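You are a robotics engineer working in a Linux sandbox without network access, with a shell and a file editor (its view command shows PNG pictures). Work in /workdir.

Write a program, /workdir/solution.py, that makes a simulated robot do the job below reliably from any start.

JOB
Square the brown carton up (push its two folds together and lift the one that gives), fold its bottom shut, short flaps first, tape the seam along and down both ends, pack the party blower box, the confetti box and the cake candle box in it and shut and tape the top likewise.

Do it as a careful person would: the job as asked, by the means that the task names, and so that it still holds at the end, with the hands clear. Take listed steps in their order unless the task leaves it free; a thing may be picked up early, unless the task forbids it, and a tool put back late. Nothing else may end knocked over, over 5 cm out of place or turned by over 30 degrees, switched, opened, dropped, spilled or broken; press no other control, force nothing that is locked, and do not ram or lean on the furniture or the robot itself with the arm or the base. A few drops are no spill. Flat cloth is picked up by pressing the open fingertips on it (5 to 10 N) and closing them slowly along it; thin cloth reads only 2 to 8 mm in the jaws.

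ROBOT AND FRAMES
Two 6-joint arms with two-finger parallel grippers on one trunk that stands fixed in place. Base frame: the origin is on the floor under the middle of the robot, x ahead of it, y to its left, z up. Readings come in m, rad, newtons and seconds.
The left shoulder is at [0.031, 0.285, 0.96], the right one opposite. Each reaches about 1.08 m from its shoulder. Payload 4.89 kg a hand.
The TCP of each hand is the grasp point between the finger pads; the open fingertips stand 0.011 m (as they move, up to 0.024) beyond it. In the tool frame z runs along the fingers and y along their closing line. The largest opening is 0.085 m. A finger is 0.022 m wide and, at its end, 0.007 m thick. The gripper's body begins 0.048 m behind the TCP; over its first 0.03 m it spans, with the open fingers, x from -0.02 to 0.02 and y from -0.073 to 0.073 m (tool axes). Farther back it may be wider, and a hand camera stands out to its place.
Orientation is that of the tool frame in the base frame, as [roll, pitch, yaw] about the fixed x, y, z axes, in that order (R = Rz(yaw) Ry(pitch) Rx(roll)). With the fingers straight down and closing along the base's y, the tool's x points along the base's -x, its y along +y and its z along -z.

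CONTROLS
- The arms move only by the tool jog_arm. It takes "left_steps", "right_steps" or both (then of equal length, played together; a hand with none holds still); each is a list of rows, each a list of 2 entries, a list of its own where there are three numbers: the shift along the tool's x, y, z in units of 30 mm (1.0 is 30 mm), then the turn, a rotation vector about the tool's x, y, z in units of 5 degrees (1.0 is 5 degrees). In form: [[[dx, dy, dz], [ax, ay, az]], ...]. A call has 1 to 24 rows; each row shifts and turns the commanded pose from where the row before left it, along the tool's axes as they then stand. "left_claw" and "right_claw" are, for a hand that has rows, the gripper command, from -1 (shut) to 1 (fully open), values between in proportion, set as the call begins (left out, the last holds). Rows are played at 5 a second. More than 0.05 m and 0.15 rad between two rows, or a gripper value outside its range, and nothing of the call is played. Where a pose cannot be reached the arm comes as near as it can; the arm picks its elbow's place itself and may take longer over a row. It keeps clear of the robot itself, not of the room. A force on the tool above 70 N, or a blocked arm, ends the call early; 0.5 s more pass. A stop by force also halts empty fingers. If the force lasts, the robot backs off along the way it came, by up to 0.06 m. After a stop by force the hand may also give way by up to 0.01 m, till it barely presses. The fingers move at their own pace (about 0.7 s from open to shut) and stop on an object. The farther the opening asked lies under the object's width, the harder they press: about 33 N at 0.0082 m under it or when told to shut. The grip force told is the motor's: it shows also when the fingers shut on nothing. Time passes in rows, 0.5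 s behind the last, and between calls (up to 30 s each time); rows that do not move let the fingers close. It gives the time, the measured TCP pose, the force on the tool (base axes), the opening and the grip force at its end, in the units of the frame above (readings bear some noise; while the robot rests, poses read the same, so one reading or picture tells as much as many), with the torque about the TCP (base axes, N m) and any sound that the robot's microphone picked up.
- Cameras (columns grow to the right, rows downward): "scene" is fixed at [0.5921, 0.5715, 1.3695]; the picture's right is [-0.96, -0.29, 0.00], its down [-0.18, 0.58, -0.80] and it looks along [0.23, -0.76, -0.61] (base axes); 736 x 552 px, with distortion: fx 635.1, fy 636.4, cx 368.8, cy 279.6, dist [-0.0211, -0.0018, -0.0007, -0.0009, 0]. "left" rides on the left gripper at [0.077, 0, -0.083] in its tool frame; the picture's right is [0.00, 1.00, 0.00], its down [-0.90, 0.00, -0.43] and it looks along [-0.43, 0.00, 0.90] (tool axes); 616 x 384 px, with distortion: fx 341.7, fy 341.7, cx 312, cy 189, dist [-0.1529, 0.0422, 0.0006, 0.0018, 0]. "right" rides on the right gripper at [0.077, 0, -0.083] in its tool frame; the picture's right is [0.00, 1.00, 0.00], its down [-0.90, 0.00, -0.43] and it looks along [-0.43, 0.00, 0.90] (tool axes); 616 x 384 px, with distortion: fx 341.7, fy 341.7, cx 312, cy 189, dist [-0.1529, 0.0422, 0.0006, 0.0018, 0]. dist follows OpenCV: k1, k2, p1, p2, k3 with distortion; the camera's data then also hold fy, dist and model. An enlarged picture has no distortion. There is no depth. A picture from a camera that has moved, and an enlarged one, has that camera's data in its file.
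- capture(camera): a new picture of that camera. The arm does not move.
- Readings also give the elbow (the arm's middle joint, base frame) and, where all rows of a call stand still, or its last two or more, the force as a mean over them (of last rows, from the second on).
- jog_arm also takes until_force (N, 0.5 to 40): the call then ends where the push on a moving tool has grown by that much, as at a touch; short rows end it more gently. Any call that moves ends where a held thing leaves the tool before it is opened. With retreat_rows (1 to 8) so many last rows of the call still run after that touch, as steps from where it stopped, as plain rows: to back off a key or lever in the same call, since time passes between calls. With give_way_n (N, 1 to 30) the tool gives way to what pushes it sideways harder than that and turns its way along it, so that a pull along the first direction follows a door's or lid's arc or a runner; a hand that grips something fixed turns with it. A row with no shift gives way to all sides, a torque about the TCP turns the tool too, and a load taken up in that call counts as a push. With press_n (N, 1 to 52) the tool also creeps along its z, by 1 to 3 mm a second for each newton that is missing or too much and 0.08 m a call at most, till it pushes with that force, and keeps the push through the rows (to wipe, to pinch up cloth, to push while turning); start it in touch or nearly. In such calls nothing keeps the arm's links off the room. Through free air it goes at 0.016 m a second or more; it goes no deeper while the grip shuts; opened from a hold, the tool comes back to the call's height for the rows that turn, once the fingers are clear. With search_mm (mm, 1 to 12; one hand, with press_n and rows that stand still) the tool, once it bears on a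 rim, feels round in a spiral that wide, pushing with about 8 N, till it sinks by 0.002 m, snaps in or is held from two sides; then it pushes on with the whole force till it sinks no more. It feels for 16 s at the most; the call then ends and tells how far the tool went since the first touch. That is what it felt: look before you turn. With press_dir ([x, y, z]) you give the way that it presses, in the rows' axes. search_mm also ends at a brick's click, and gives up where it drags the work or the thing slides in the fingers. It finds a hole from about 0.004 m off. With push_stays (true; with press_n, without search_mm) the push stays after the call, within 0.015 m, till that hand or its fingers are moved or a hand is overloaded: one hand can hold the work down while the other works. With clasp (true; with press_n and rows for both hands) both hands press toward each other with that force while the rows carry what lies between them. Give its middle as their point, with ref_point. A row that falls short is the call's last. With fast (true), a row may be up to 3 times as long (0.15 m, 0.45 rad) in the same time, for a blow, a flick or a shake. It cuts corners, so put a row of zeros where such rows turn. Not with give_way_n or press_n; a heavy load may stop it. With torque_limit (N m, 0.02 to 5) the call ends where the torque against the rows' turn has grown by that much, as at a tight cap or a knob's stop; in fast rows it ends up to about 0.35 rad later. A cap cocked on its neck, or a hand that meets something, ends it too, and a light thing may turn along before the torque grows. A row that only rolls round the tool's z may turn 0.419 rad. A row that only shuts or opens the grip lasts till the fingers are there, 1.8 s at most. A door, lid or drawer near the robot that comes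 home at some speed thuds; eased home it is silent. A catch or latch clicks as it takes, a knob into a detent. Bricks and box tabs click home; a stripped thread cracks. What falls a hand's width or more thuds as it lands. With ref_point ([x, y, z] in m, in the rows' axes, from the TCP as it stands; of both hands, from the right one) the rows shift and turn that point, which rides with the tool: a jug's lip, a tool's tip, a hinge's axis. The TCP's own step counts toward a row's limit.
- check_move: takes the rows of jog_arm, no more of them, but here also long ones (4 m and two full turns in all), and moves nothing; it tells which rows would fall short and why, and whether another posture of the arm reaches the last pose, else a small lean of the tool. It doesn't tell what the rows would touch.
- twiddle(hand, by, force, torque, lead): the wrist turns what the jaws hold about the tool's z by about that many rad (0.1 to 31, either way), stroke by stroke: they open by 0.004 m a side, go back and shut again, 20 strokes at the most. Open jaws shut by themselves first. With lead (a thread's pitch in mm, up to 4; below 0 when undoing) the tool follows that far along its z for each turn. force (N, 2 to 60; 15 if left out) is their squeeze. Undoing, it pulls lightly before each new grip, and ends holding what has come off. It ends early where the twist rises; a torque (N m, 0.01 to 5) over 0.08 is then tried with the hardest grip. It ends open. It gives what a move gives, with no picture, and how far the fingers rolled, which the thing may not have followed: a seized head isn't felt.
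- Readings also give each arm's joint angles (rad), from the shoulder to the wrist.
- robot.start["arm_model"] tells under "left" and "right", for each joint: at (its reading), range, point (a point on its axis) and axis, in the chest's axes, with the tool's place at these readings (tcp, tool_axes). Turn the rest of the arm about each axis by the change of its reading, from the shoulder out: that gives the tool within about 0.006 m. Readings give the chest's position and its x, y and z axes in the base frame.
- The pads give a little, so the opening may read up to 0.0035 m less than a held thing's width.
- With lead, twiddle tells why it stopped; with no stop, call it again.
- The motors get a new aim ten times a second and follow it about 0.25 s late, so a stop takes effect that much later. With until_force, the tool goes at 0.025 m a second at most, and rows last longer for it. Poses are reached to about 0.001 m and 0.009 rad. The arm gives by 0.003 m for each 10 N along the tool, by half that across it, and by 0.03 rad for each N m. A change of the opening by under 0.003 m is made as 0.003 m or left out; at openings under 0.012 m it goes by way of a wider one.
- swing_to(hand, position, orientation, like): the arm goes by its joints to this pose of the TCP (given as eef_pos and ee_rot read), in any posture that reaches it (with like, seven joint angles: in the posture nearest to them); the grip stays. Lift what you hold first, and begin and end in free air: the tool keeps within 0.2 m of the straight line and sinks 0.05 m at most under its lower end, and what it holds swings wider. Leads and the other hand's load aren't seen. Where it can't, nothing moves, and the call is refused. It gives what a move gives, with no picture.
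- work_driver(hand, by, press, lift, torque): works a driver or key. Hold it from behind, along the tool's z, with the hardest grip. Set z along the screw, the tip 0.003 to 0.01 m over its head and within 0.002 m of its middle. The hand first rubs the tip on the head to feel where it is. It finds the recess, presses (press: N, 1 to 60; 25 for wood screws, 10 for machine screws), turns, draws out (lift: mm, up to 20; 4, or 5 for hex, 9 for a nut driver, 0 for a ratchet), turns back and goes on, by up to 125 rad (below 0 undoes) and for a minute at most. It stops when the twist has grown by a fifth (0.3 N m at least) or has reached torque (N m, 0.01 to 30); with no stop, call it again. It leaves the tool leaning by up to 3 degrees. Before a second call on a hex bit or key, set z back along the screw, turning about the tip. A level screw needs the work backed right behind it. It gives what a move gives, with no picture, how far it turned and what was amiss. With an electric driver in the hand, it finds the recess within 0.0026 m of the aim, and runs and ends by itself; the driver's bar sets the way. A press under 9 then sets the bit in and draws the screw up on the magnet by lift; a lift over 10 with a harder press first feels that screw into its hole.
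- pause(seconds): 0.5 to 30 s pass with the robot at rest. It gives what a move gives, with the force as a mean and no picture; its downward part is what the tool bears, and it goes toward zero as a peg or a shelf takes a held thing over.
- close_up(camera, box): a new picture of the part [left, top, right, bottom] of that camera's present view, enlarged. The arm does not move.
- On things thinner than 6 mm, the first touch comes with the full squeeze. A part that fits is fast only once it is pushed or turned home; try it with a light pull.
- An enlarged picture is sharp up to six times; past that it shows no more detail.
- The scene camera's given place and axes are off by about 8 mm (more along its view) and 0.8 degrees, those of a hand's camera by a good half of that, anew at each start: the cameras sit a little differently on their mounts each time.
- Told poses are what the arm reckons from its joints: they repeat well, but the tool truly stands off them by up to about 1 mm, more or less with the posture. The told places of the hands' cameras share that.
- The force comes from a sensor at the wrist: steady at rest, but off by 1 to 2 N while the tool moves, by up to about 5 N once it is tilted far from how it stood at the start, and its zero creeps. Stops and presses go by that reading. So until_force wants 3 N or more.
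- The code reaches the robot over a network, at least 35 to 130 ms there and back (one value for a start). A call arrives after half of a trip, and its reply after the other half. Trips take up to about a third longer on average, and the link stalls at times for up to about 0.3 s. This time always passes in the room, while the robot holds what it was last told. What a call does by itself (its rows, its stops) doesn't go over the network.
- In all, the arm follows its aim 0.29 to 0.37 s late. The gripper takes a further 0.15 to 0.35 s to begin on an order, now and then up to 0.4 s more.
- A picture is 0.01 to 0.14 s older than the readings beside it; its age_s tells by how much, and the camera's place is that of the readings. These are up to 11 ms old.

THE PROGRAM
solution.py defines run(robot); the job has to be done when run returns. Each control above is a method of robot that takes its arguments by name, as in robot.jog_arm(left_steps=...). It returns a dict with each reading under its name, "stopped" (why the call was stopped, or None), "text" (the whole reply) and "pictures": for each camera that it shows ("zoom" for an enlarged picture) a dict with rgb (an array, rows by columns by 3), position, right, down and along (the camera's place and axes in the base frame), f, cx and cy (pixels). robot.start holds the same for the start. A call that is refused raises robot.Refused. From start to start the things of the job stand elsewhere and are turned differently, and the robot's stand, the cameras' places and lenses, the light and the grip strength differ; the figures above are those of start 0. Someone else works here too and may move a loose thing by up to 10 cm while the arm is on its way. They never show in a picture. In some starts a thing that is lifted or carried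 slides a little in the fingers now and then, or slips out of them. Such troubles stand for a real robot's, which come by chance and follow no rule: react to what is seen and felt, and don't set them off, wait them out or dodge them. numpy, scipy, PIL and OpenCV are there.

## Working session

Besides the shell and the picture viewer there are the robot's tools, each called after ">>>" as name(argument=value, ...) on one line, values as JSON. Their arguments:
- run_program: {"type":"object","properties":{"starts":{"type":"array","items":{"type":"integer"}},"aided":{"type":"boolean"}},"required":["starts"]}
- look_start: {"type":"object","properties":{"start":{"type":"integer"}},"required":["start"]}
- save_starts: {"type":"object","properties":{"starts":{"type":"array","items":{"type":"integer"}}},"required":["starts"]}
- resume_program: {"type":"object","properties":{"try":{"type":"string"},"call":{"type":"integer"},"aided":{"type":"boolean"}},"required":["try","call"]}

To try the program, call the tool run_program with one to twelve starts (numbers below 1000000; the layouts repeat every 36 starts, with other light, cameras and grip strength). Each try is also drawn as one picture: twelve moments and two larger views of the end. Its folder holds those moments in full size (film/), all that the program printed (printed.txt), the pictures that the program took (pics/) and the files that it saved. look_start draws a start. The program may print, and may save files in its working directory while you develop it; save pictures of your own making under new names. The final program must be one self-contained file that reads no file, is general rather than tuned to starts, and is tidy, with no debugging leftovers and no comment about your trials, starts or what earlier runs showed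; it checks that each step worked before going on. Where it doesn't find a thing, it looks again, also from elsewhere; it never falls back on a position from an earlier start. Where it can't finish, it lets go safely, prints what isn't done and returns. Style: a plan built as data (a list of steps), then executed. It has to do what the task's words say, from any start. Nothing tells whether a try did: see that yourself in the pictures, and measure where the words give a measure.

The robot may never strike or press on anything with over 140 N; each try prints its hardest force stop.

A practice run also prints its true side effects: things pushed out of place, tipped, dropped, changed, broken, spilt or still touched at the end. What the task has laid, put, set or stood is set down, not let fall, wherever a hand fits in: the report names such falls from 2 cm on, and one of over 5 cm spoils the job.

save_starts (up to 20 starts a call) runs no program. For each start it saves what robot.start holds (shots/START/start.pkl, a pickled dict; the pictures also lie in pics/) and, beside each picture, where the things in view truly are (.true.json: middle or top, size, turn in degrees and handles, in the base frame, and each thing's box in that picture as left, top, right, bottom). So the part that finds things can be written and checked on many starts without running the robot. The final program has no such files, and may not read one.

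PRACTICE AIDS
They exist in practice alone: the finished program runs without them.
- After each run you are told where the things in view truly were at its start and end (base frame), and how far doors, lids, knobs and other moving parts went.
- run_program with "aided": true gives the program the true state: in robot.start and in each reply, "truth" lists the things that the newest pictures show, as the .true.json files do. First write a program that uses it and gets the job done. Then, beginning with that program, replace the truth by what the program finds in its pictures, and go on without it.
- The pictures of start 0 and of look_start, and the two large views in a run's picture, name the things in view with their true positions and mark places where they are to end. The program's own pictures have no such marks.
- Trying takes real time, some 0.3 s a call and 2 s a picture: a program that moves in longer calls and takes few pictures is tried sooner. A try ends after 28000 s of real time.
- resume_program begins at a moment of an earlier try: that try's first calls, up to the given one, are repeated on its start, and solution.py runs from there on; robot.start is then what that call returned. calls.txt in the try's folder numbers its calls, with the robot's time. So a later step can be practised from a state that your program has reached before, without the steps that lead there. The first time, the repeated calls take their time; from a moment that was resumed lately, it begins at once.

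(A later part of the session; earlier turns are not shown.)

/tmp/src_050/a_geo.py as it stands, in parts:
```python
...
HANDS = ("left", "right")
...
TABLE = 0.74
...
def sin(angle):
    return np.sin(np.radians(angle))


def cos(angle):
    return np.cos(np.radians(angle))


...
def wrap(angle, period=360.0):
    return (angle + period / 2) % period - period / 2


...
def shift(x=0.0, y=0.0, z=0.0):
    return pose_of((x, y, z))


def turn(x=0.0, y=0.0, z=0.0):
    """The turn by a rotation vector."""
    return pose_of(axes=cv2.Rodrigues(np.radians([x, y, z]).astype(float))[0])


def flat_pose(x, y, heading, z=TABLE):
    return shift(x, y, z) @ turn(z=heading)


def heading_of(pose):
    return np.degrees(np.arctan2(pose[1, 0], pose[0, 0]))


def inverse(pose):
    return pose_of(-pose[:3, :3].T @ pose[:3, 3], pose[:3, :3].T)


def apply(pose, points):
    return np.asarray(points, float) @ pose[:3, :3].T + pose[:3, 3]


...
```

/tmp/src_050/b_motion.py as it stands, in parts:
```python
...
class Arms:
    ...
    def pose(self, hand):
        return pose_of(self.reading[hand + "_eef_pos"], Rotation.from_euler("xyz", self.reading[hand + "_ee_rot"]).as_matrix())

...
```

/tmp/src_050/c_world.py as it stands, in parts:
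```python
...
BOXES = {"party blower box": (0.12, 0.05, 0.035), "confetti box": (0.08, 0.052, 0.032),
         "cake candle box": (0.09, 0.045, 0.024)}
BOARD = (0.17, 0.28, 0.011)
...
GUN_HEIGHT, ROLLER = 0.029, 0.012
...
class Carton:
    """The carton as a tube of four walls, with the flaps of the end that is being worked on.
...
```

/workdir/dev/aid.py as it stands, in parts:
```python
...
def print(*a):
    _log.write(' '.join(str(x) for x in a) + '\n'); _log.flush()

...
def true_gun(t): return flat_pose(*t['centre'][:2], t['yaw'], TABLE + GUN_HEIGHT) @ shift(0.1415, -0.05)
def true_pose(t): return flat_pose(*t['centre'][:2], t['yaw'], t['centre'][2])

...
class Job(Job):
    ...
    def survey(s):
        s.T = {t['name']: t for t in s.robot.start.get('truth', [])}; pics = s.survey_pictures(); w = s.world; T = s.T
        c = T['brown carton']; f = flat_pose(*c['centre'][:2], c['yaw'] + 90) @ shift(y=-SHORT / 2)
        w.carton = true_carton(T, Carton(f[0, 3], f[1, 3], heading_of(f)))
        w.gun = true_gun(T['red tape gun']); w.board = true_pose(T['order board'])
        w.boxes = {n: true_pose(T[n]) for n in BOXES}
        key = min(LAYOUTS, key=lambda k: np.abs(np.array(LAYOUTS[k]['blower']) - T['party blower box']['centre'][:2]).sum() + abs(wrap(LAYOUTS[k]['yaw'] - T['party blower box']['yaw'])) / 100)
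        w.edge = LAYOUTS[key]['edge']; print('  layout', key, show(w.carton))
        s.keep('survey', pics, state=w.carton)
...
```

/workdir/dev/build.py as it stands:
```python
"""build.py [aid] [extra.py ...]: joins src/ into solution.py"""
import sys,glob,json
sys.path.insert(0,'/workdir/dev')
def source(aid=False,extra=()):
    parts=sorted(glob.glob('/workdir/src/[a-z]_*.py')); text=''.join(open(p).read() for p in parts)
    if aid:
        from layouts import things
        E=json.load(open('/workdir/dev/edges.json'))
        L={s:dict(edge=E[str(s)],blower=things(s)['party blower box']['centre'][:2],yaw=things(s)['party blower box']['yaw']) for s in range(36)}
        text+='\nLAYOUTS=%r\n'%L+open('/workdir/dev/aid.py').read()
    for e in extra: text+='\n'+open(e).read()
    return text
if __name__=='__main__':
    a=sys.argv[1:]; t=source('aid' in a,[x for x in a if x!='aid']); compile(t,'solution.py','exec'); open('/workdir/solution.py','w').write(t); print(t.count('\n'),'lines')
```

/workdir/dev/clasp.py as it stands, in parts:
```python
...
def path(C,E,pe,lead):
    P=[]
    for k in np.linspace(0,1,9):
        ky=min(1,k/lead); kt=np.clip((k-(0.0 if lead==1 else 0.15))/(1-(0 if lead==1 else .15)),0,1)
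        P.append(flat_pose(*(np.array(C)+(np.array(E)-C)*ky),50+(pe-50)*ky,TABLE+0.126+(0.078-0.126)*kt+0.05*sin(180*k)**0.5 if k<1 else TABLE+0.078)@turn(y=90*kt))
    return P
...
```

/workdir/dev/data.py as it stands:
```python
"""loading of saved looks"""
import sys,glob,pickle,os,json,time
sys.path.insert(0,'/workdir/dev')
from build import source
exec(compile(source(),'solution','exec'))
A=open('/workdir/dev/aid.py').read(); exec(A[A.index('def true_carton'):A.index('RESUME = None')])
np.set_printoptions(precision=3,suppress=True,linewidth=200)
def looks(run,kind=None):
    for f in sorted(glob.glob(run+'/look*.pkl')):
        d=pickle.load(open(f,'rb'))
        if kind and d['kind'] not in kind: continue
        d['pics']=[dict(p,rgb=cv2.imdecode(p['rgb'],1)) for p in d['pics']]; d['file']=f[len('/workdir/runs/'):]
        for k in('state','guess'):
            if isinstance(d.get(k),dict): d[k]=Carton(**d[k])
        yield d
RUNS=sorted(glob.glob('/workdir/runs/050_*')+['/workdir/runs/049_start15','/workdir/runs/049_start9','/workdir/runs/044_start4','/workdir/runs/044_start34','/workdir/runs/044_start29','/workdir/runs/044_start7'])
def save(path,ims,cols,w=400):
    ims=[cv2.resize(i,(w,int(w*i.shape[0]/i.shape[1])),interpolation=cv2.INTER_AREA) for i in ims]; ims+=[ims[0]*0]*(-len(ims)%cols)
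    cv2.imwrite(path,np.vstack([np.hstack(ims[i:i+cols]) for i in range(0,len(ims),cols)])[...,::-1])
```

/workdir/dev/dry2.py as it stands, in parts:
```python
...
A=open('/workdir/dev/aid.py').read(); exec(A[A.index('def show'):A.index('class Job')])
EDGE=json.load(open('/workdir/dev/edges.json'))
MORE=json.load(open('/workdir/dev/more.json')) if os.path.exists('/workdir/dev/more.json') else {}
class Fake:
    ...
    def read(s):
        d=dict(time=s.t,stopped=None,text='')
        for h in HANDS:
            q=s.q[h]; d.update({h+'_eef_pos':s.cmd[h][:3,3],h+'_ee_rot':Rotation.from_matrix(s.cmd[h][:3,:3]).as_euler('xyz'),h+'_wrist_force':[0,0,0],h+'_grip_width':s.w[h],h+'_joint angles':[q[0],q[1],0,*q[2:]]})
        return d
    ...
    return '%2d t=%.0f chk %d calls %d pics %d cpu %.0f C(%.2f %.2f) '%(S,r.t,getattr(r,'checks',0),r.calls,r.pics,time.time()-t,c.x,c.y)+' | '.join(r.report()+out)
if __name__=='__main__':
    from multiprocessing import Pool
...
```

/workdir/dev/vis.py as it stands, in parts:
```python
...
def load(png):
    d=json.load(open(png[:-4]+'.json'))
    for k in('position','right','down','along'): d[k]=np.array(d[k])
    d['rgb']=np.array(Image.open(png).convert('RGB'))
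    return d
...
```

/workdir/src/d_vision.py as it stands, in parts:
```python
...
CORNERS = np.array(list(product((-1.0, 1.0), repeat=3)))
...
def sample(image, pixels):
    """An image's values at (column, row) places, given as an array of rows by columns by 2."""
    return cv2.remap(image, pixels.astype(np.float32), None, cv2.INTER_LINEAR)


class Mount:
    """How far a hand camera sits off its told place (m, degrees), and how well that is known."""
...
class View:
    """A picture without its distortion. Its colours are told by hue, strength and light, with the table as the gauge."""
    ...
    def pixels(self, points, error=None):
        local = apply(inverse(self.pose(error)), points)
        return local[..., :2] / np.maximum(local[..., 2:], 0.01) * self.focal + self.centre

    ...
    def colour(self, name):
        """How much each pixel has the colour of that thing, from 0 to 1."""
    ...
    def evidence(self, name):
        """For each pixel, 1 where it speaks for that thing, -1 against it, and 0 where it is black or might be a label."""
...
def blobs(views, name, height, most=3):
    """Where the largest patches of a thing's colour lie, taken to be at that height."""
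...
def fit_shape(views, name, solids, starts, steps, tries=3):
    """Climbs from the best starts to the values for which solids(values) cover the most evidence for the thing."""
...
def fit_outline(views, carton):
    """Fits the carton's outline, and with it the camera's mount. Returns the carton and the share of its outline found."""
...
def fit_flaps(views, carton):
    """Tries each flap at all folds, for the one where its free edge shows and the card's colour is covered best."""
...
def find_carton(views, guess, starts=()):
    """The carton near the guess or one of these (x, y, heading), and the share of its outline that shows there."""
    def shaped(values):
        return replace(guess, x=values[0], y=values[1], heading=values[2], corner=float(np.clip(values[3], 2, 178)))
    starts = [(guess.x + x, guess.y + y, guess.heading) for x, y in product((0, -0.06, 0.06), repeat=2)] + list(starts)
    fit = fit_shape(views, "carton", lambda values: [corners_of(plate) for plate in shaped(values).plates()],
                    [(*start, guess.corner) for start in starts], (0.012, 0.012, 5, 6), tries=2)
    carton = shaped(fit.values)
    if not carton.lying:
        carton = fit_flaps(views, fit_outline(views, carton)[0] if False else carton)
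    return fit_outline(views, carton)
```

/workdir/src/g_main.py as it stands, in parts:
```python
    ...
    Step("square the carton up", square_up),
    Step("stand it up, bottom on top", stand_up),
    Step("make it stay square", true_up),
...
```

View /workdir/v/a.jpg

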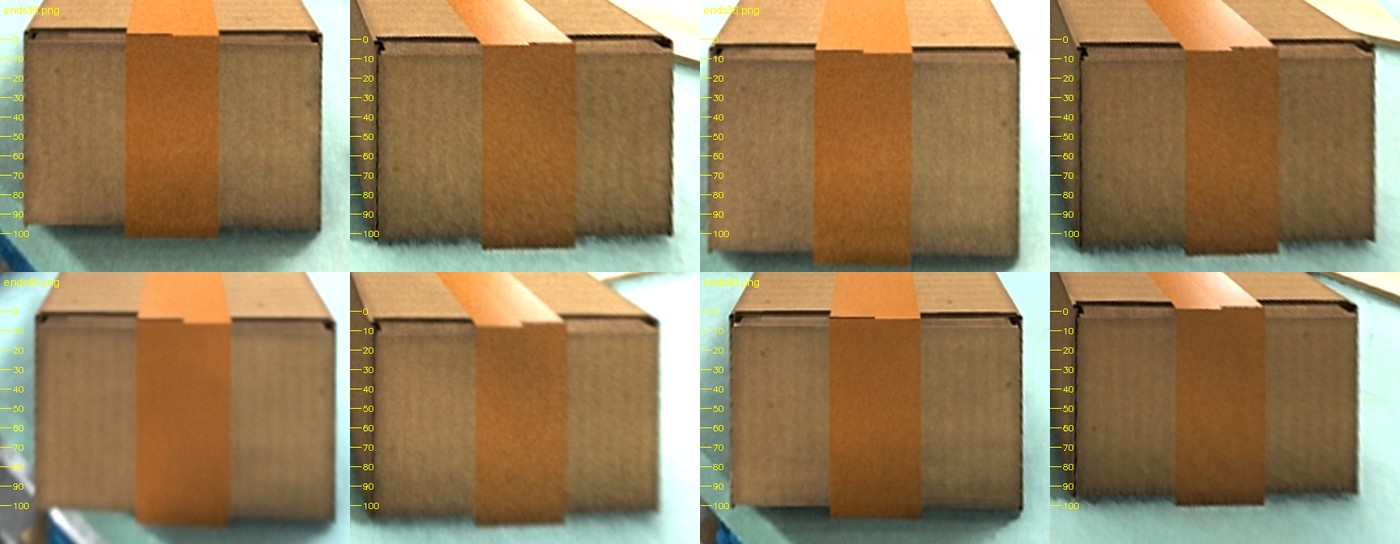

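```bash
cd /workdir; export OMP_NUM_THREADS=1 OPENBLAS_NUM_THREADS=1; cat > /tmp/s1.py <<'E'
import sys; sys.path.insert(0,'/workdir/dev')
from data import *
ims=[]
for r in RUNS:
    if any(r.endswith('start'+a) for a in sys.argv[1:]):
        d=next(looks(r,('survey',))); ims+=[p['rgb'] for p in d['pics']]+[d['pics'][0]['rgb']*0]
save('/workdir/v/a.png',ims,4,460)
E
python3 /tmp/s1.py 95 132
```

```text
(no output)
```

View /workdir/v/a.png

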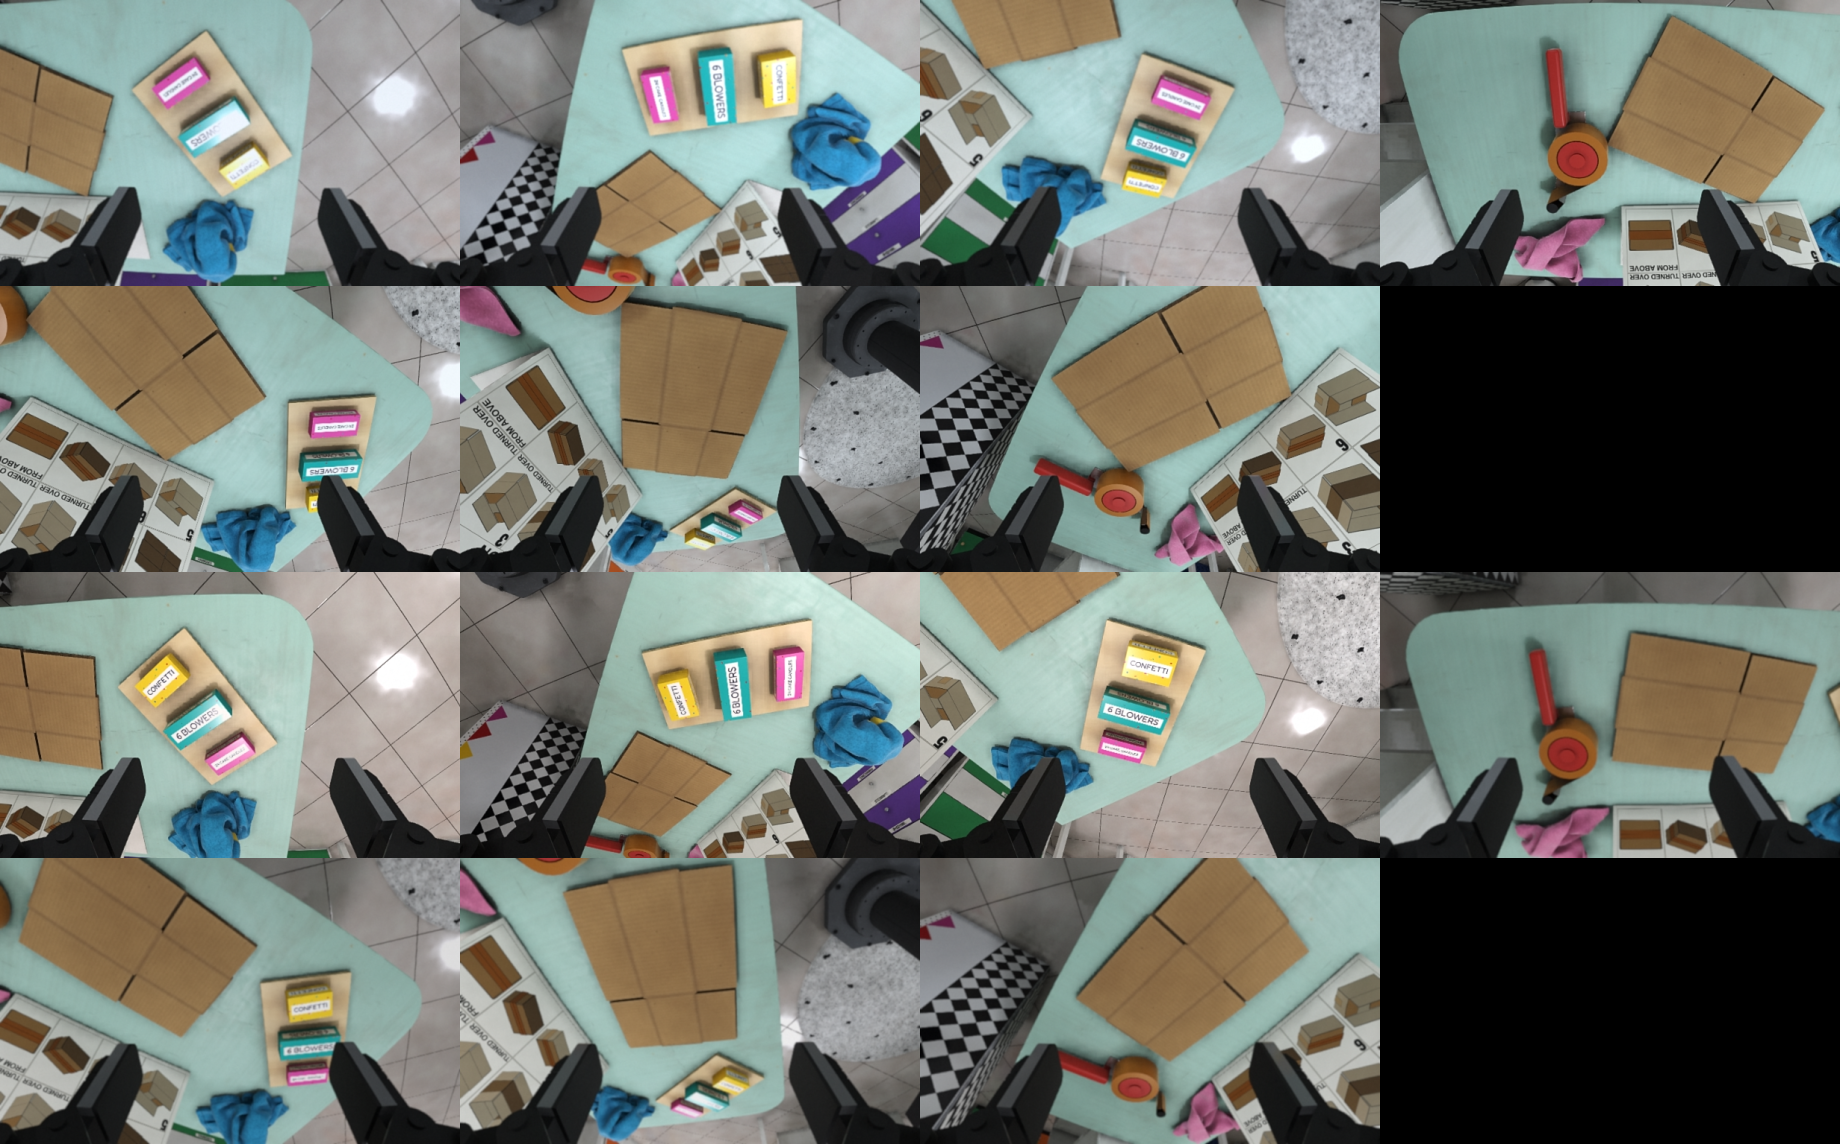

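```bash
cd /workdir; export OMP_NUM_THREADS=1 OPENBLAS_NUM_THREADS=1; cat > /tmp/s2.py <<'E'
import sys; sys.path.insert(0,'/workdir/dev')
from data import *
ims=[]
for r in RUNS:
    if any(r.endswith('start'+a) for a in sys.argv[2:]):
        for d in looks(r,sys.argv[1].split(',')): ims+=[p['rgb'] for p in d['pics']]
save('/workdir/v/a.png',ims[:20],4,400)
E
python3 /tmp/s2.py gun,box,load 71
```

```text
(no output)
```

View /workdir/v/a.png

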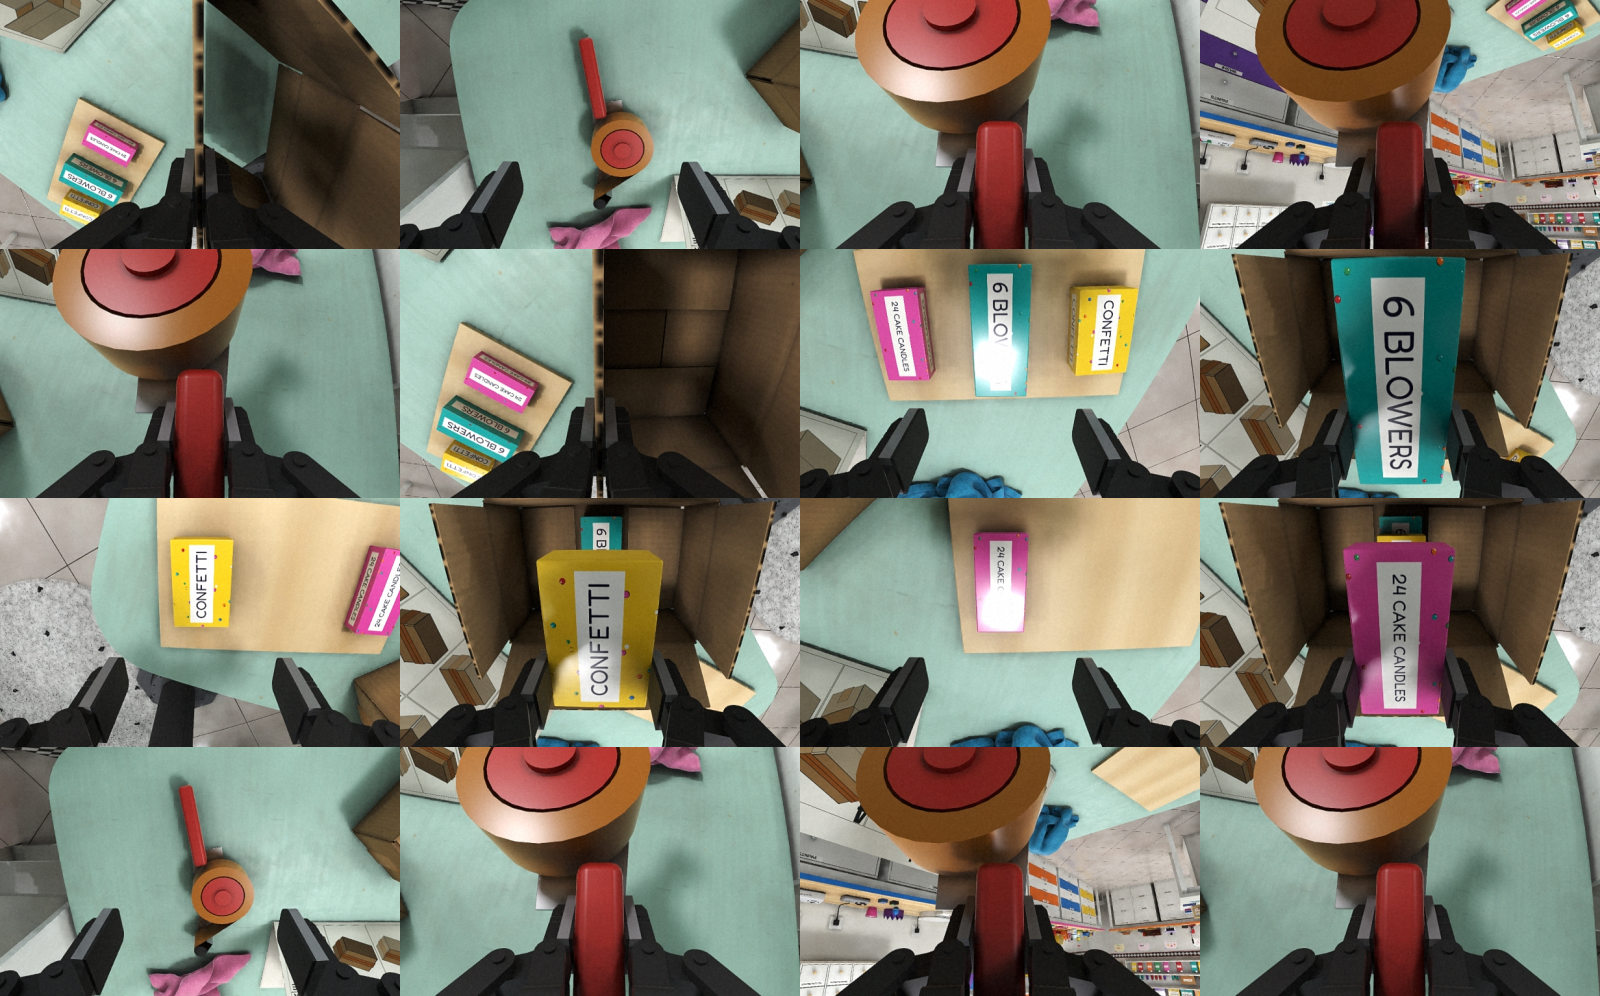

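```bash
cd /workdir; export OMP_NUM_THREADS=1 OPENBLAS_NUM_THREADS=1; ls runs/050_start65/film | tr '\n' ' '; tail -5 runs/050_start65/log.txt; python3 - <<'E'
from PIL import Image
import glob
ims=[]
for s in (65,229,95):
    f=sorted(glob.glob(f'runs/050_start{s}/film/*'))
    print(f[-3:])
    im=Image.open(f'runs/050_start{s}/film.png'); print(im.size)
E
```

```text
00_0s.png 01_20s.png 02_39s.png 03_58s.png 04_77s.png 05_97s.png 06_128s.png 07_153s.png 08_181s.png 09_215s.png 10_256s.png 11_297s.png   gun False off [0. 0.]
   take the tape gun's handle 0.0228 39.9 [-0.1 -0.4  2.8]
   load gun 0.0228 (array([ 37., -16.,  37.]), 0)
   !! call 137 stopped in row 5 (right hand): the held thing left the tool; the commanded pose is now the measured one |
Could not tape the bottom: a move ended early: stopped in row 5 (right hand): the held thing left the tool; the commanded pose is now the measured one. Not done: tape the bottom; tip the carton on its side; stand it on its bottom; spread the long flaps; pack the party blower box; pack the confetti box; pack the cake candle box; fold the top's short flaps; fold the top's long flaps; tape the top; look at ends; take the hands away
['runs/050_start65/film/09_215s.png', 'runs/050_start65/film/10_256s.png', 'runs/050_start65/film/11_297s.png']
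(1280, 1000)
['runs/050_start229/film/09_208s.png', 'runs/050_start229/film/10_248s.png', 'runs/050_start229/film/11_282s.png']
(1280, 1000)
['runs/050_start95/film/09_356s.png', 'runs/050_start95/film/10_447s.png', 'runs/050_start95/film/11_529s.png']
(1280, 1000)
```

```bash
cd /workdir; export OMP_NUM_THREADS=1 OPENBLAS_NUM_THREADS=1; cat > /tmp/s3.py <<'E'
import sys; sys.path.insert(0,'/workdir/dev')
from data import *
r='/workdir/runs/050_start71'
d=next(looks(r,('survey',))); g=true_gun(d['truth']['red tape gun']); print(d['truth']['red tape gun'])
V=[View(p,Mount()) for p in d['pics'][3:]]+[View(next(looks(r,('gun',)))['pics'][0],Mount())]
ims=[]
for v in (V[0],V[2],V[3],V[4]):
    c=v.pixels(apply(g,(-0.14,0.04,0))); 
    s=0.2*v.focal/np.linalg.norm(v.pose()[:3,3]-apply(g,(-0.14,0.04,0)))
    M=np.array([[s/200,0,c[0]-s],[0,s/200,c[1]-s]])
    ims.append(cv2.warpAffine(np.clip(v.rgb*1.3,0,255).astype('u1'),M,(400,400),flags=cv2.INTER_CUBIC|cv2.WARP_INVERSE_MAP))
for s in (65,229):
    im=cv2.imread(f'/workdir/runs/050_start{s}/film.png')[...,::-1]; ims+=[cv2.resize(im[520:1000,80:560],(400,400)),cv2.resize(im[520:1000,720:1200],(400,400))]
save('/workdir/v/a.png',ims,4,400)
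E
python3 /tmp/s3.py
```

```text
{'name': 'red tape gun', 'centre': [0.815, -0.636, 0.769], 'size': [0.307, 0.125, 0.058], 'yaw': 11.0, 'tilt': 0, 'foot_top_z': [0.74, 0.798], 'handles': [[0.727, -0.67, 0.769]]}
```

View /workdir/v/a.png

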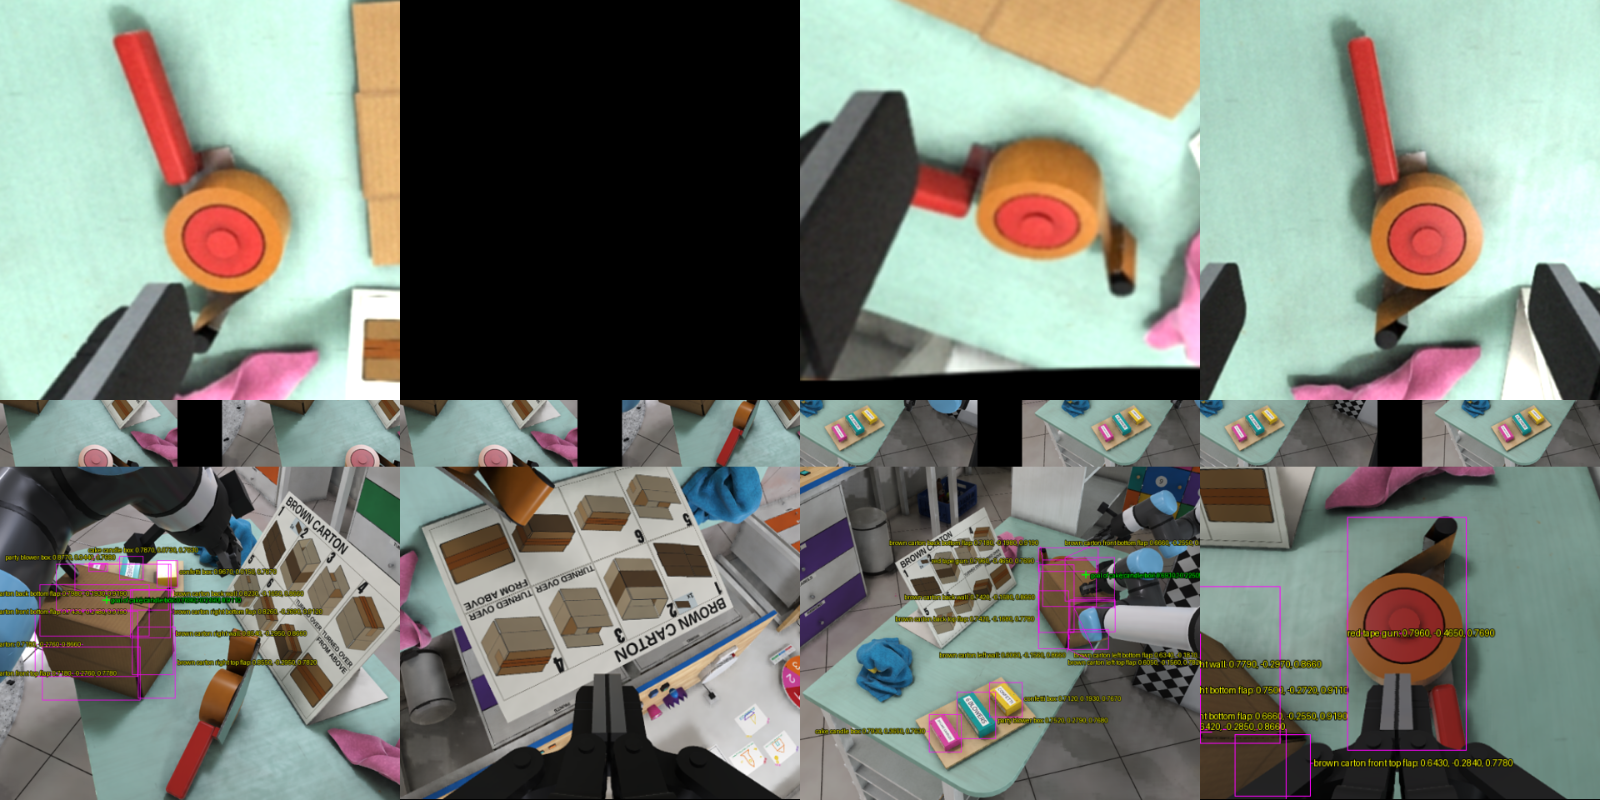

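```bash
cd /workdir; export OMP_NUM_THREADS=1 OPENBLAS_NUM_THREADS=1; python3 - <<'E'
p='src/d_vision.py'; s=open(p).read()
s=s.replace('''    if not carton.lying:
        carton = fit_flaps(views, fit_outline(views, carton)[0] if False else carton)
    return fit_outline(views, carton)
''','''    if not carton.lying and min(carton.flaps) < 90:
        carton = fit_flaps(views, carton)
    return fit_outline(views, carton)


def find_edge(views):
    """The x of the table's near edge."""
    xs, ys = np.arange(0.4, 0.8, 0.0025), np.arange(-0.5, 0.2, 0.01)
    grid = np.stack([*np.meshgrid(xs, ys), np.full((len(ys), len(xs)), TABLE)], axis=-1)
    votes = sum(sample(np.float32((2 * np.maximum(view.colour("table"), view.colour("carton")) - 1) * view.telling), view.pixels(grid)) for view in views)
    return xs[np.argmin(np.cumsum(np.sign(votes).sum(axis=0)))]


Found = namedtuple("Found", "pose match score")


def find_resting(views, name, solids, rests, places, tries=3):
    """The best pose of a thing that lies in one of these rests near one of these (x, y, heading)."""
    found = [Found(None, -1.0, -np.inf)]
    for rest in rests if len(places) else ():
        fit = fit_shape(views, name, lambda values: [apply(flat_pose(*values) @ rest, solid) for solid in solids], places, (0.008, 0.008, 6), tries)
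        found.append(Found(flat_pose(*fit.values) @ rest, fit.match, fit.score))
    return max(found, key=lambda one: one.score)


def all_ways(views, name, height, period=180):
    return [(x, y, heading) for x, y in blobs(views, name, height) for heading in range(0, period, 20)]


def find_board(views):
    return find_resting(views, "board", [CORNERS * BOARD / 2], [shift(z=BOARD[2] / 2)], all_ways(views, "board", TABLE + BOARD[2]))


def find_box(views, name, floors):
    """The box lying flat or on its side on one of these heights over the table."""
    _, width, height = BOXES[name]
    rests = [rest for floor in floors for rest in (shift(z=floor + height / 2), shift(z=floor + width / 2) @ turn(x=90))]
    return find_resting(views, name, [CORNERS * BOXES[name] / 2], rests, all_ways(views, name, TABLE + height), tries=2)


def drum(x, y, radius, low, high):
    return np.array([(x + radius * cos(angle), y + radius * sin(angle), z) for angle in range(0, 360, 12) for z in (low, high)])


GUN_HANDLE = CORNERS * (0.07, 0.011, 0.018) + (-0.225, 0.033, 0)
GUN_SOLIDS = [GUN_HANDLE, drum(-0.1035, 0.059, 0.0535, -0.024, 0.024)]
GUN_RESTS = [shift(z=height) @ turn(y=nod) @ turn(x=roll) @ shift(0.13, -0.05)
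             for height, nod, roll in ((GUN_HEIGHT, 0, 0), (GUN_HEIGHT, 0, 180), (0.054, -19.5, -90), (0.05, 6.5, 90))]


def find_gun(views):
    return find_resting(views, "gun", GUN_SOLIDS, GUN_RESTS, all_ways(views, "gun", TABLE + GUN_HEIGHT, 360))


def follow_up(views, name, solids, pose):
    """A thing that was last seen in that pose, where it lies now."""
    middle = apply(pose, np.vstack(solids)).mean(axis=0)
    return find_resting(views, name, solids, [inverse(flat_pose(*middle[:2], 0)) @ pose], [(*middle[:2], 0)])
''')
open(p,'w').write(s)
E
cat > /tmp/v2.py <<'E'
import sys; sys.path.insert(0,'/workdir/dev')
from data import *
from multiprocessing import Pool
EDGE=json.load(open('/workdir/dev/edges.json'))
def perr(a,b,per=180):
    d=inverse(b)@a; return np.r_[1000*d[:3,3],wrap(heading_of(d),per),np.degrees(np.arccos(np.clip(d[2,2],-1,1)))]
def one(r):
    M={h:Mount() for h in HANDS}; out=[]; S=int(r.split('start')[1]); gun=None
    for d in looks(r):
        V=[View(p,M[p['camera']]) for p in d['pics']]; R=[v for v in V if v.mount is M['right']]; T=d['truth']; t0=time.time()
        def rep(k,f,t,per=180): out.append((k,d['file'][4:-4],perr(f.pose,t,per),f.match,time.time()-t0))
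        if d['kind']=='survey':
            find_carton(R,Carton(0.8,-0.22,0),[(x,y,h) for x,y in blobs(R,'carton',0.75) for h in (-30,0,30)])
            out.append(('edge',d['file'][4:-4],np.array([1000*(find_edge(V)-EDGE[str(S%36)]),0,0,0,0]),1,0))
            t0=time.time(); rep('board',find_board(V),true_pose(T['order board']))
            for n in BOXES: t0=time.time(); rep('S '+n,find_box(V,n,(0,0.011)),true_pose(T[n]))
            gun=true_gun(T['red tape gun']); t0=time.time(); rep('S gun',find_gun(R),gun,360)
        if d['kind']=='carton' and d['step'].startswith(('lay','squ','stand it up','make')): find_carton(R,d['guess'])
        if d['kind']=='gun': rep('gun',follow_up(V,'gun',GUN_SOLIDS,d['guess']@shift(0.004,0.004)@turn(z=2)),true_gun(T['red tape gun']) if 'red tape gun' in T else d['guess'],360)
        if d['kind']=='box': n=d['name']; rep('box '+d['pics'][0]['camera'],follow_up(V,n,[CORNERS*BOXES[n]/2],true_pose(T[n])@shift(0.004,0.004)@turn(z=3)),true_pose(T[n]))
    return out
if __name__=='__main__':
    R=[r for r in RUNS if any(a in r for a in sys.argv[2:])] if sys.argv[2:] else RUNS; O=sum(Pool(2).map(one,R),[])
    np.set_printoptions(precision=1)
    for k in sorted({o[0] for o in O}):
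        K=[o for o in O if o[0]==k]; E=np.array([o[2] for o in K]); m=[o[3] for o in K]
        print(k,len(K),'mean',E.mean(0),'sd',E.std(0),'max',np.abs(E).max(0),'match %.2f..%.2f'%(min(m),max(m)),'t %.1f'%max(o[4] for o in K))
        for o in K:
            if sys.argv[1]=='all' or np.abs(o[2][:3]).max()>6 or np.abs(o[2][3:]).max()>3 or o[3]<0.6: print('     ',o[1],o[2],'%.2f'%o[3])
E
time python3 /tmp/v2.py bad
```

```text
multiprocessing.pool.RemoteTraceback: 
"""
Traceback (most recent call last):
  File "/tmp/v2.py", line 19, in one
    if d['kind']=='gun': rep('gun',follow_up(V,'gun',GUN_SOLIDS,d['guess']@shift(0.004,0.004)@turn(z=2)),true_gun(T['red tape gun']) if 'red tape gun' in T else d['guess'],360)
                                                                ~^^^^^^^^^
KeyError: 'guess'
"""

The above exception was the direct cause of the following exception:

Traceback (most recent call last):
  File "/tmp/v2.py", line 23, in <module>
    R=[r for r in RUNS if any(a in r for a in sys.argv[2:])] if sys.argv[2:] else RUNS; O=sum(Pool(2).map(one,R),[])
                                                                                              ~~~~~~~~~~~^^^^^^^
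KeyError: 'guess'

real	0m57.830s
user	1m46.632s
sys	0m0.289s
```

```bash
cd /workdir; export OMP_NUM_THREADS=1 OPENBLAS_NUM_THREADS=1; sed -i "s/if d\['kind'\]=='gun': rep/if d['kind']=='gun' and 'guess' in d: rep/" /tmp/v2.py; time python3 /tmp/v2.py bad
```

```text
S cake candle box 14 mean [ 86.6 -91.3  -0.1 -13.3  12.9] sd [285.1 288.6   5.7  19.8  31.5] max [609.4 600.5  11.   55.6  90. ] match 0.66..0.99 t 1.3
      start34/look01 [ 551.5 -368.8    0.   -25.6    0. ] 0.92
      start4/look01 [ 351.3 -570.1   10.5  -55.6   90. ] 0.97
      start15/look01 [ -5.8   2.9 -11.   -0.4   0. ] 0.94
      start106/look01 [ 562.7 -369.2  -11.   -25.6    0. ] 0.95
      start151/look01 [ 6.2  2.   0.  -1.5  0. ] 0.66
      start184/look01 [ 356.7 -569.6   10.5  -52.4   90. ] 0.96
      start229/look01 [-609.4  600.5    0.   -28.5    0. ] 0.99
S confetti box 14 mean [-0.2  3.  -3.9  1.4  0. ] sd [3.  4.4 5.3 2.4 0. ] max [ 6.2 10.4 11.   8.   0. ] match 0.22..0.72 t 1.1
      start34/look01 [  2.1   5.8 -11.    3.4   0. ] 0.24
      start4/look01 [ -3.2   8.1 -11.    3.8   0. ] 0.54
      start15/look01 [ -5.4   9.3 -11.    2.1   0. ] 0.56
      start9/look01 [-2.4  2.3  0.   0.6  0. ] 0.59
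      start106/look01 [ -3.6  10.4 -11.    1.9   0. ] 0.22
      start132/look01 [ 0.3 -0.9  0.   0.7  0. ] 0.58
      start151/look01 [6.2 4.6 0.  8.  0. ] 0.39
      start184/look01 [  2.3   6.  -11.    0.8   0. ] 0.46
S gun 14 mean [-2.1 -3.2  0.  -1.1  0. ] sd [3.6 3.5 0.  0.8 0. ] max [9.1 9.  0.  2.4 0. ] match 0.29..0.81 t 1.1
      start34/look01 [ 0.5 -5.1  0.  -0.9  0. ] 0.52
      start4/look01 [-9.1 -9.   0.  -2.4  0. ] 0.40
      start15/look01 [ 6.  -0.2  0.   0.2  0. ] 0.81
      start106/look01 [-4.6 -8.   0.  -1.2  0. ] 0.43
      start184/look01 [-6.5 -4.4  0.  -1.5  0. ] 0.51
      start229/look01 [0.8 1.8 0.  0.8 0. ] 0.29
      start95/look01 [-5.7 -7.6  0.  -2.   0. ] 0.67
S party blower box 14 mean [-0.7  0.8 -0.8 -0.5 32.1] sd [ 2.3  4.   5.1  0.9 43.1] max [ 5.2  7.1 10.5  1.5 90. ] match 0.27..0.52 t 1.2
      start29/look01 [-1.1  7.1 -3.  -1.4 90. ] 0.33
      start34/look01 [-0.5 -5.   0.5 -1.4  0. ] 0.35
      start4/look01 [ -3.1   5.7 -10.5   0.2   0. ] 0.37
      start7/look01 [-1.8 -2.6  8.   0.8 90. ] 0.45
      start15/look01 [-4.4  4.1 -3.  -1.5 90. ] 0.27
      start9/look01 [-0.5  3.2  0.5 -0.6  0. ] 0.47
      start106/look01 [-2.7  3.   0.5 -0.2  0. ] 0.28
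      start132/look01 [-0.7 -1.9  0.5 -0.2  0. ] 0.31
      start151/look01 [ 5.2  6.5  0.5 -0.8  0. ] 0.40
      start184/look01 [-0.8 -3.   0.5  0.5  0. ] 0.35
      start229/look01 [1.4 0.4 0.5 1.4 0. ] 0.27
      start65/look01 [-0.6  1.3 -3.  -0.5 90. ] 0.41
      start71/look01 [-2.  -3.3  8.  -1.5 90. ] 0.52
      start95/look01 [  1.8  -4.1 -10.5  -1.1   0. ] 0.41
board 14 mean [ 37.2 112.    0.5   7.9   0. ] sd [319.  300.1   0.   20.3   0. ] max [826.9 880.9   0.5  77.    0. ] match 0.17..0.48 t 0.6
      start29/look01 [-0.8  3.8  0.5  0.5  0. ] 0.23
      start34/look01 [-0.5 -1.5  0.5  0.   0. ] 0.17
      start4/look01 [-5.5 -0.1  0.5  0.   0. ] 0.21
      start7/look01 [-3.2 -4.2  0.5  0.1  0. ] 0.26
      start15/look01 [471.7 703.1   0.5  17.2   0. ] 0.42
      start9/look01 [-0.7  3.7  0.5  0.   0. ] 0.26
      start106/look01 [-3.7  3.7  0.5  0.   0. ] 0.17
      start132/look01 [713.2 277.8   0.5  -6.1   0. ] 0.23
      start151/look01 [ 4.7 -1.2  0.5  1.4  0. ] 0.24
      start184/look01 [-0.   1.8  0.5  0.   0. ] 0.22
      start229/look01 [-0.8  1.3  0.5  0.5  0. ] 0.18
      start65/look01 [170.8 880.9   0.5  77.    0. ] 0.48
      start71/look01 [ 2.2 -2.5  0.5 -0.1  0. ] 0.28
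      start95/look01 [-826.9 -298.1    0.5   20.     0. ] 0.21
box left 11 mean [ 0.3 -1.   0.  -0.1  0. ] sd [3.6 2.9 0.  0.5 0. ] max [5.7 5.3 0.  1.1 0. ] match 0.41..1.00 t 0.0
      start184/look19 [ 1.2 -0.5  0.   0.   0. ] 0.57
      start184/look24 [ 0.4 -0.4  0.   0.   0. ] 0.41
box right 17 mean [ 1.3  0.1  0.  -0.1  0. ] sd [2.4 1.3 0.  0.5 0. ] max [4.7 2.5 0.  1.5 0. ] match 0.40..1.00 t 0.0
      start151/look19 [ 0.1 -2.5  0.  -0.4  0. ] 0.59
      start71/look19 [-0.5  1.2  0.  -0.4  0. ] 0.40
edge 14 mean [0.4 0.  0.  0.  0. ] sd [2.1 0.  0.  0.  0. ] max [5. 0. 0. 0. 0.] match 1.00..1.00 t 0.0
gun 12 mean [1.6 0.7 0.  0.1 0. ] sd [1.2 2.3 0.  0.6 0. ] max [3.7 4.5 0.  1.2 0. ] match 0.56..0.78 t 0.0
      start184/look10 [1.8 0.2 0.  0.1 0. ] 0.56
      start184/look35 [ 1.9 -0.7  0.  -0.2  0. ] 0.58
real	1m4.609s
user	1m52.167s
sys	0m0.497s
```

```bash
cd /workdir; export OMP_NUM_THREADS=1 OPENBLAS_NUM_THREADS=1; cat > /tmp/s4.py <<'E'
import sys; sys.path.insert(0,'/workdir/dev')
from data import *
rows=[]
for a in sys.argv[1:]:
    S,k=a.split(':'); r=[r for r in RUNS if r.endswith('start'+S)][-1]
    d=next(looks(r,('survey',))); v=View(d['pics'][int(k)],Mount()); b=np.array(d['truth']['order board']['centre'])
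    c=v.pixels(b); s=0.19*v.focal/np.linalg.norm(v.pose()[:3,3]-b); M=np.array([[s/150,0,c[0]-s],[0,s/150,c[1]-s]])
    W=lambda im:cv2.warpAffine(np.clip(im,0,255).astype('u1'),M,(300,300),flags=cv2.INTER_LINEAR|cv2.WARP_INVERSE_MAP)
    rows+=[W(v.rgb)]+[W(np.dstack([127+127*v.evidence(n)]*3)) for n in ('board',*BOXES)]
    for n in ('order board',*BOXES):
        P=true_pose(d['truth'][n]); h=np.array(d['truth'][n]['size'])/2
        pts=[(0.7*h[0],0.75*h[1] if n in BOXES else 0.35*h[1],h[2])]+([(0,h[1],0),(0,-h[1],0),(h[0],0,0),(-h[0],0,0)] if n in BOXES else [])
        px=v.pixels(apply(P,pts)).round().astype(int); print(a,n[:8],' | '.join('%4.0f %.2f %.1f'%(v.hue[y,x],v.strength[y,x],v.light[y,x]) for x,y in px if 0<=y<384 and 0<=x<616))
save('/workdir/v/a.png',rows,5,300)
E
python3 /tmp/s4.py 106:0 106:2 106:4 65:1
```

```text
106:0 order bo  -63 0.19 -0.0
106:0 party bl  -58 0.03 0.2 | -167 0.09 0.2 |  -90 0.19 -0.8 | -144 0.06 0.2 | -180 1.05 -0.2
106:0 confetti  -78 0.78 0.0 |  -82 0.91 0.1 |  -69 0.40 -0.8 |  -79 0.36 0.1 |  -81 0.84 0.0
106:0 cake can   36 0.99 -0.7 |   34 0.87 -0.7 |    3 0.38 -0.9 |   19 0.44 -0.5 |   35 0.99 -0.8
106:2 order bo -131 0.19 -0.1
106:2 party bl -176 0.67 -0.2 | -180 0.82 -0.1 | -106 0.11 -0.6 |  -81 0.18 -0.3 | -177 0.31 0.1
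106:2 confetti  -82 0.75 0.0 |  -78 0.37 0.1 |  -74 0.33 -0.8 |  -68 0.31 -0.2 |  -79 0.52 0.1
106:2 cake can   30 0.75 -0.6 |   34 0.94 -0.7 |   15 0.43 -0.8 |  -39 0.23 -0.3 |   31 0.26 -0.1
106:4 order bo  -69 0.04 -1.8
106:4 party bl -104 0.01 -1.0 |  180 0.71 -0.1 | -163 0.38 -0.7 | -102 0.08 -1.7 |  179 0.75 -0.1
106:4 confetti -125 0.04 -0.9 |  -88 0.30 0.2 |  -78 0.73 -0.6 | -133 0.04 -0.9 |  -76 0.16 0.1
106:4 cake can  -15 0.26 -0.3 |   31 0.70 -0.6 |   28 0.92 -1.1 |  -31 0.25 -0.3 |   33 0.57 -0.4
65:1 order bo -106 0.16 -0.1
65:1 party bl -177 0.47 -0.1 | -180 1.26 -0.2 | -130 0.11 -0.5 | -179 0.37 0.1 | -178 1.22 -0.7
65:1 confetti  -84 0.83 0.0 |  -83 1.19 0.0 |  -74 0.37 -1.0 |  -82 0.59 0.1 |  -81 1.42 -0.4
65:1 cake can   32 0.95 -0.8 |   35 1.13 -0.9 |   17 0.35 -0.5 |   31 0.70 -0.6 |   33 1.22 -1.3
```

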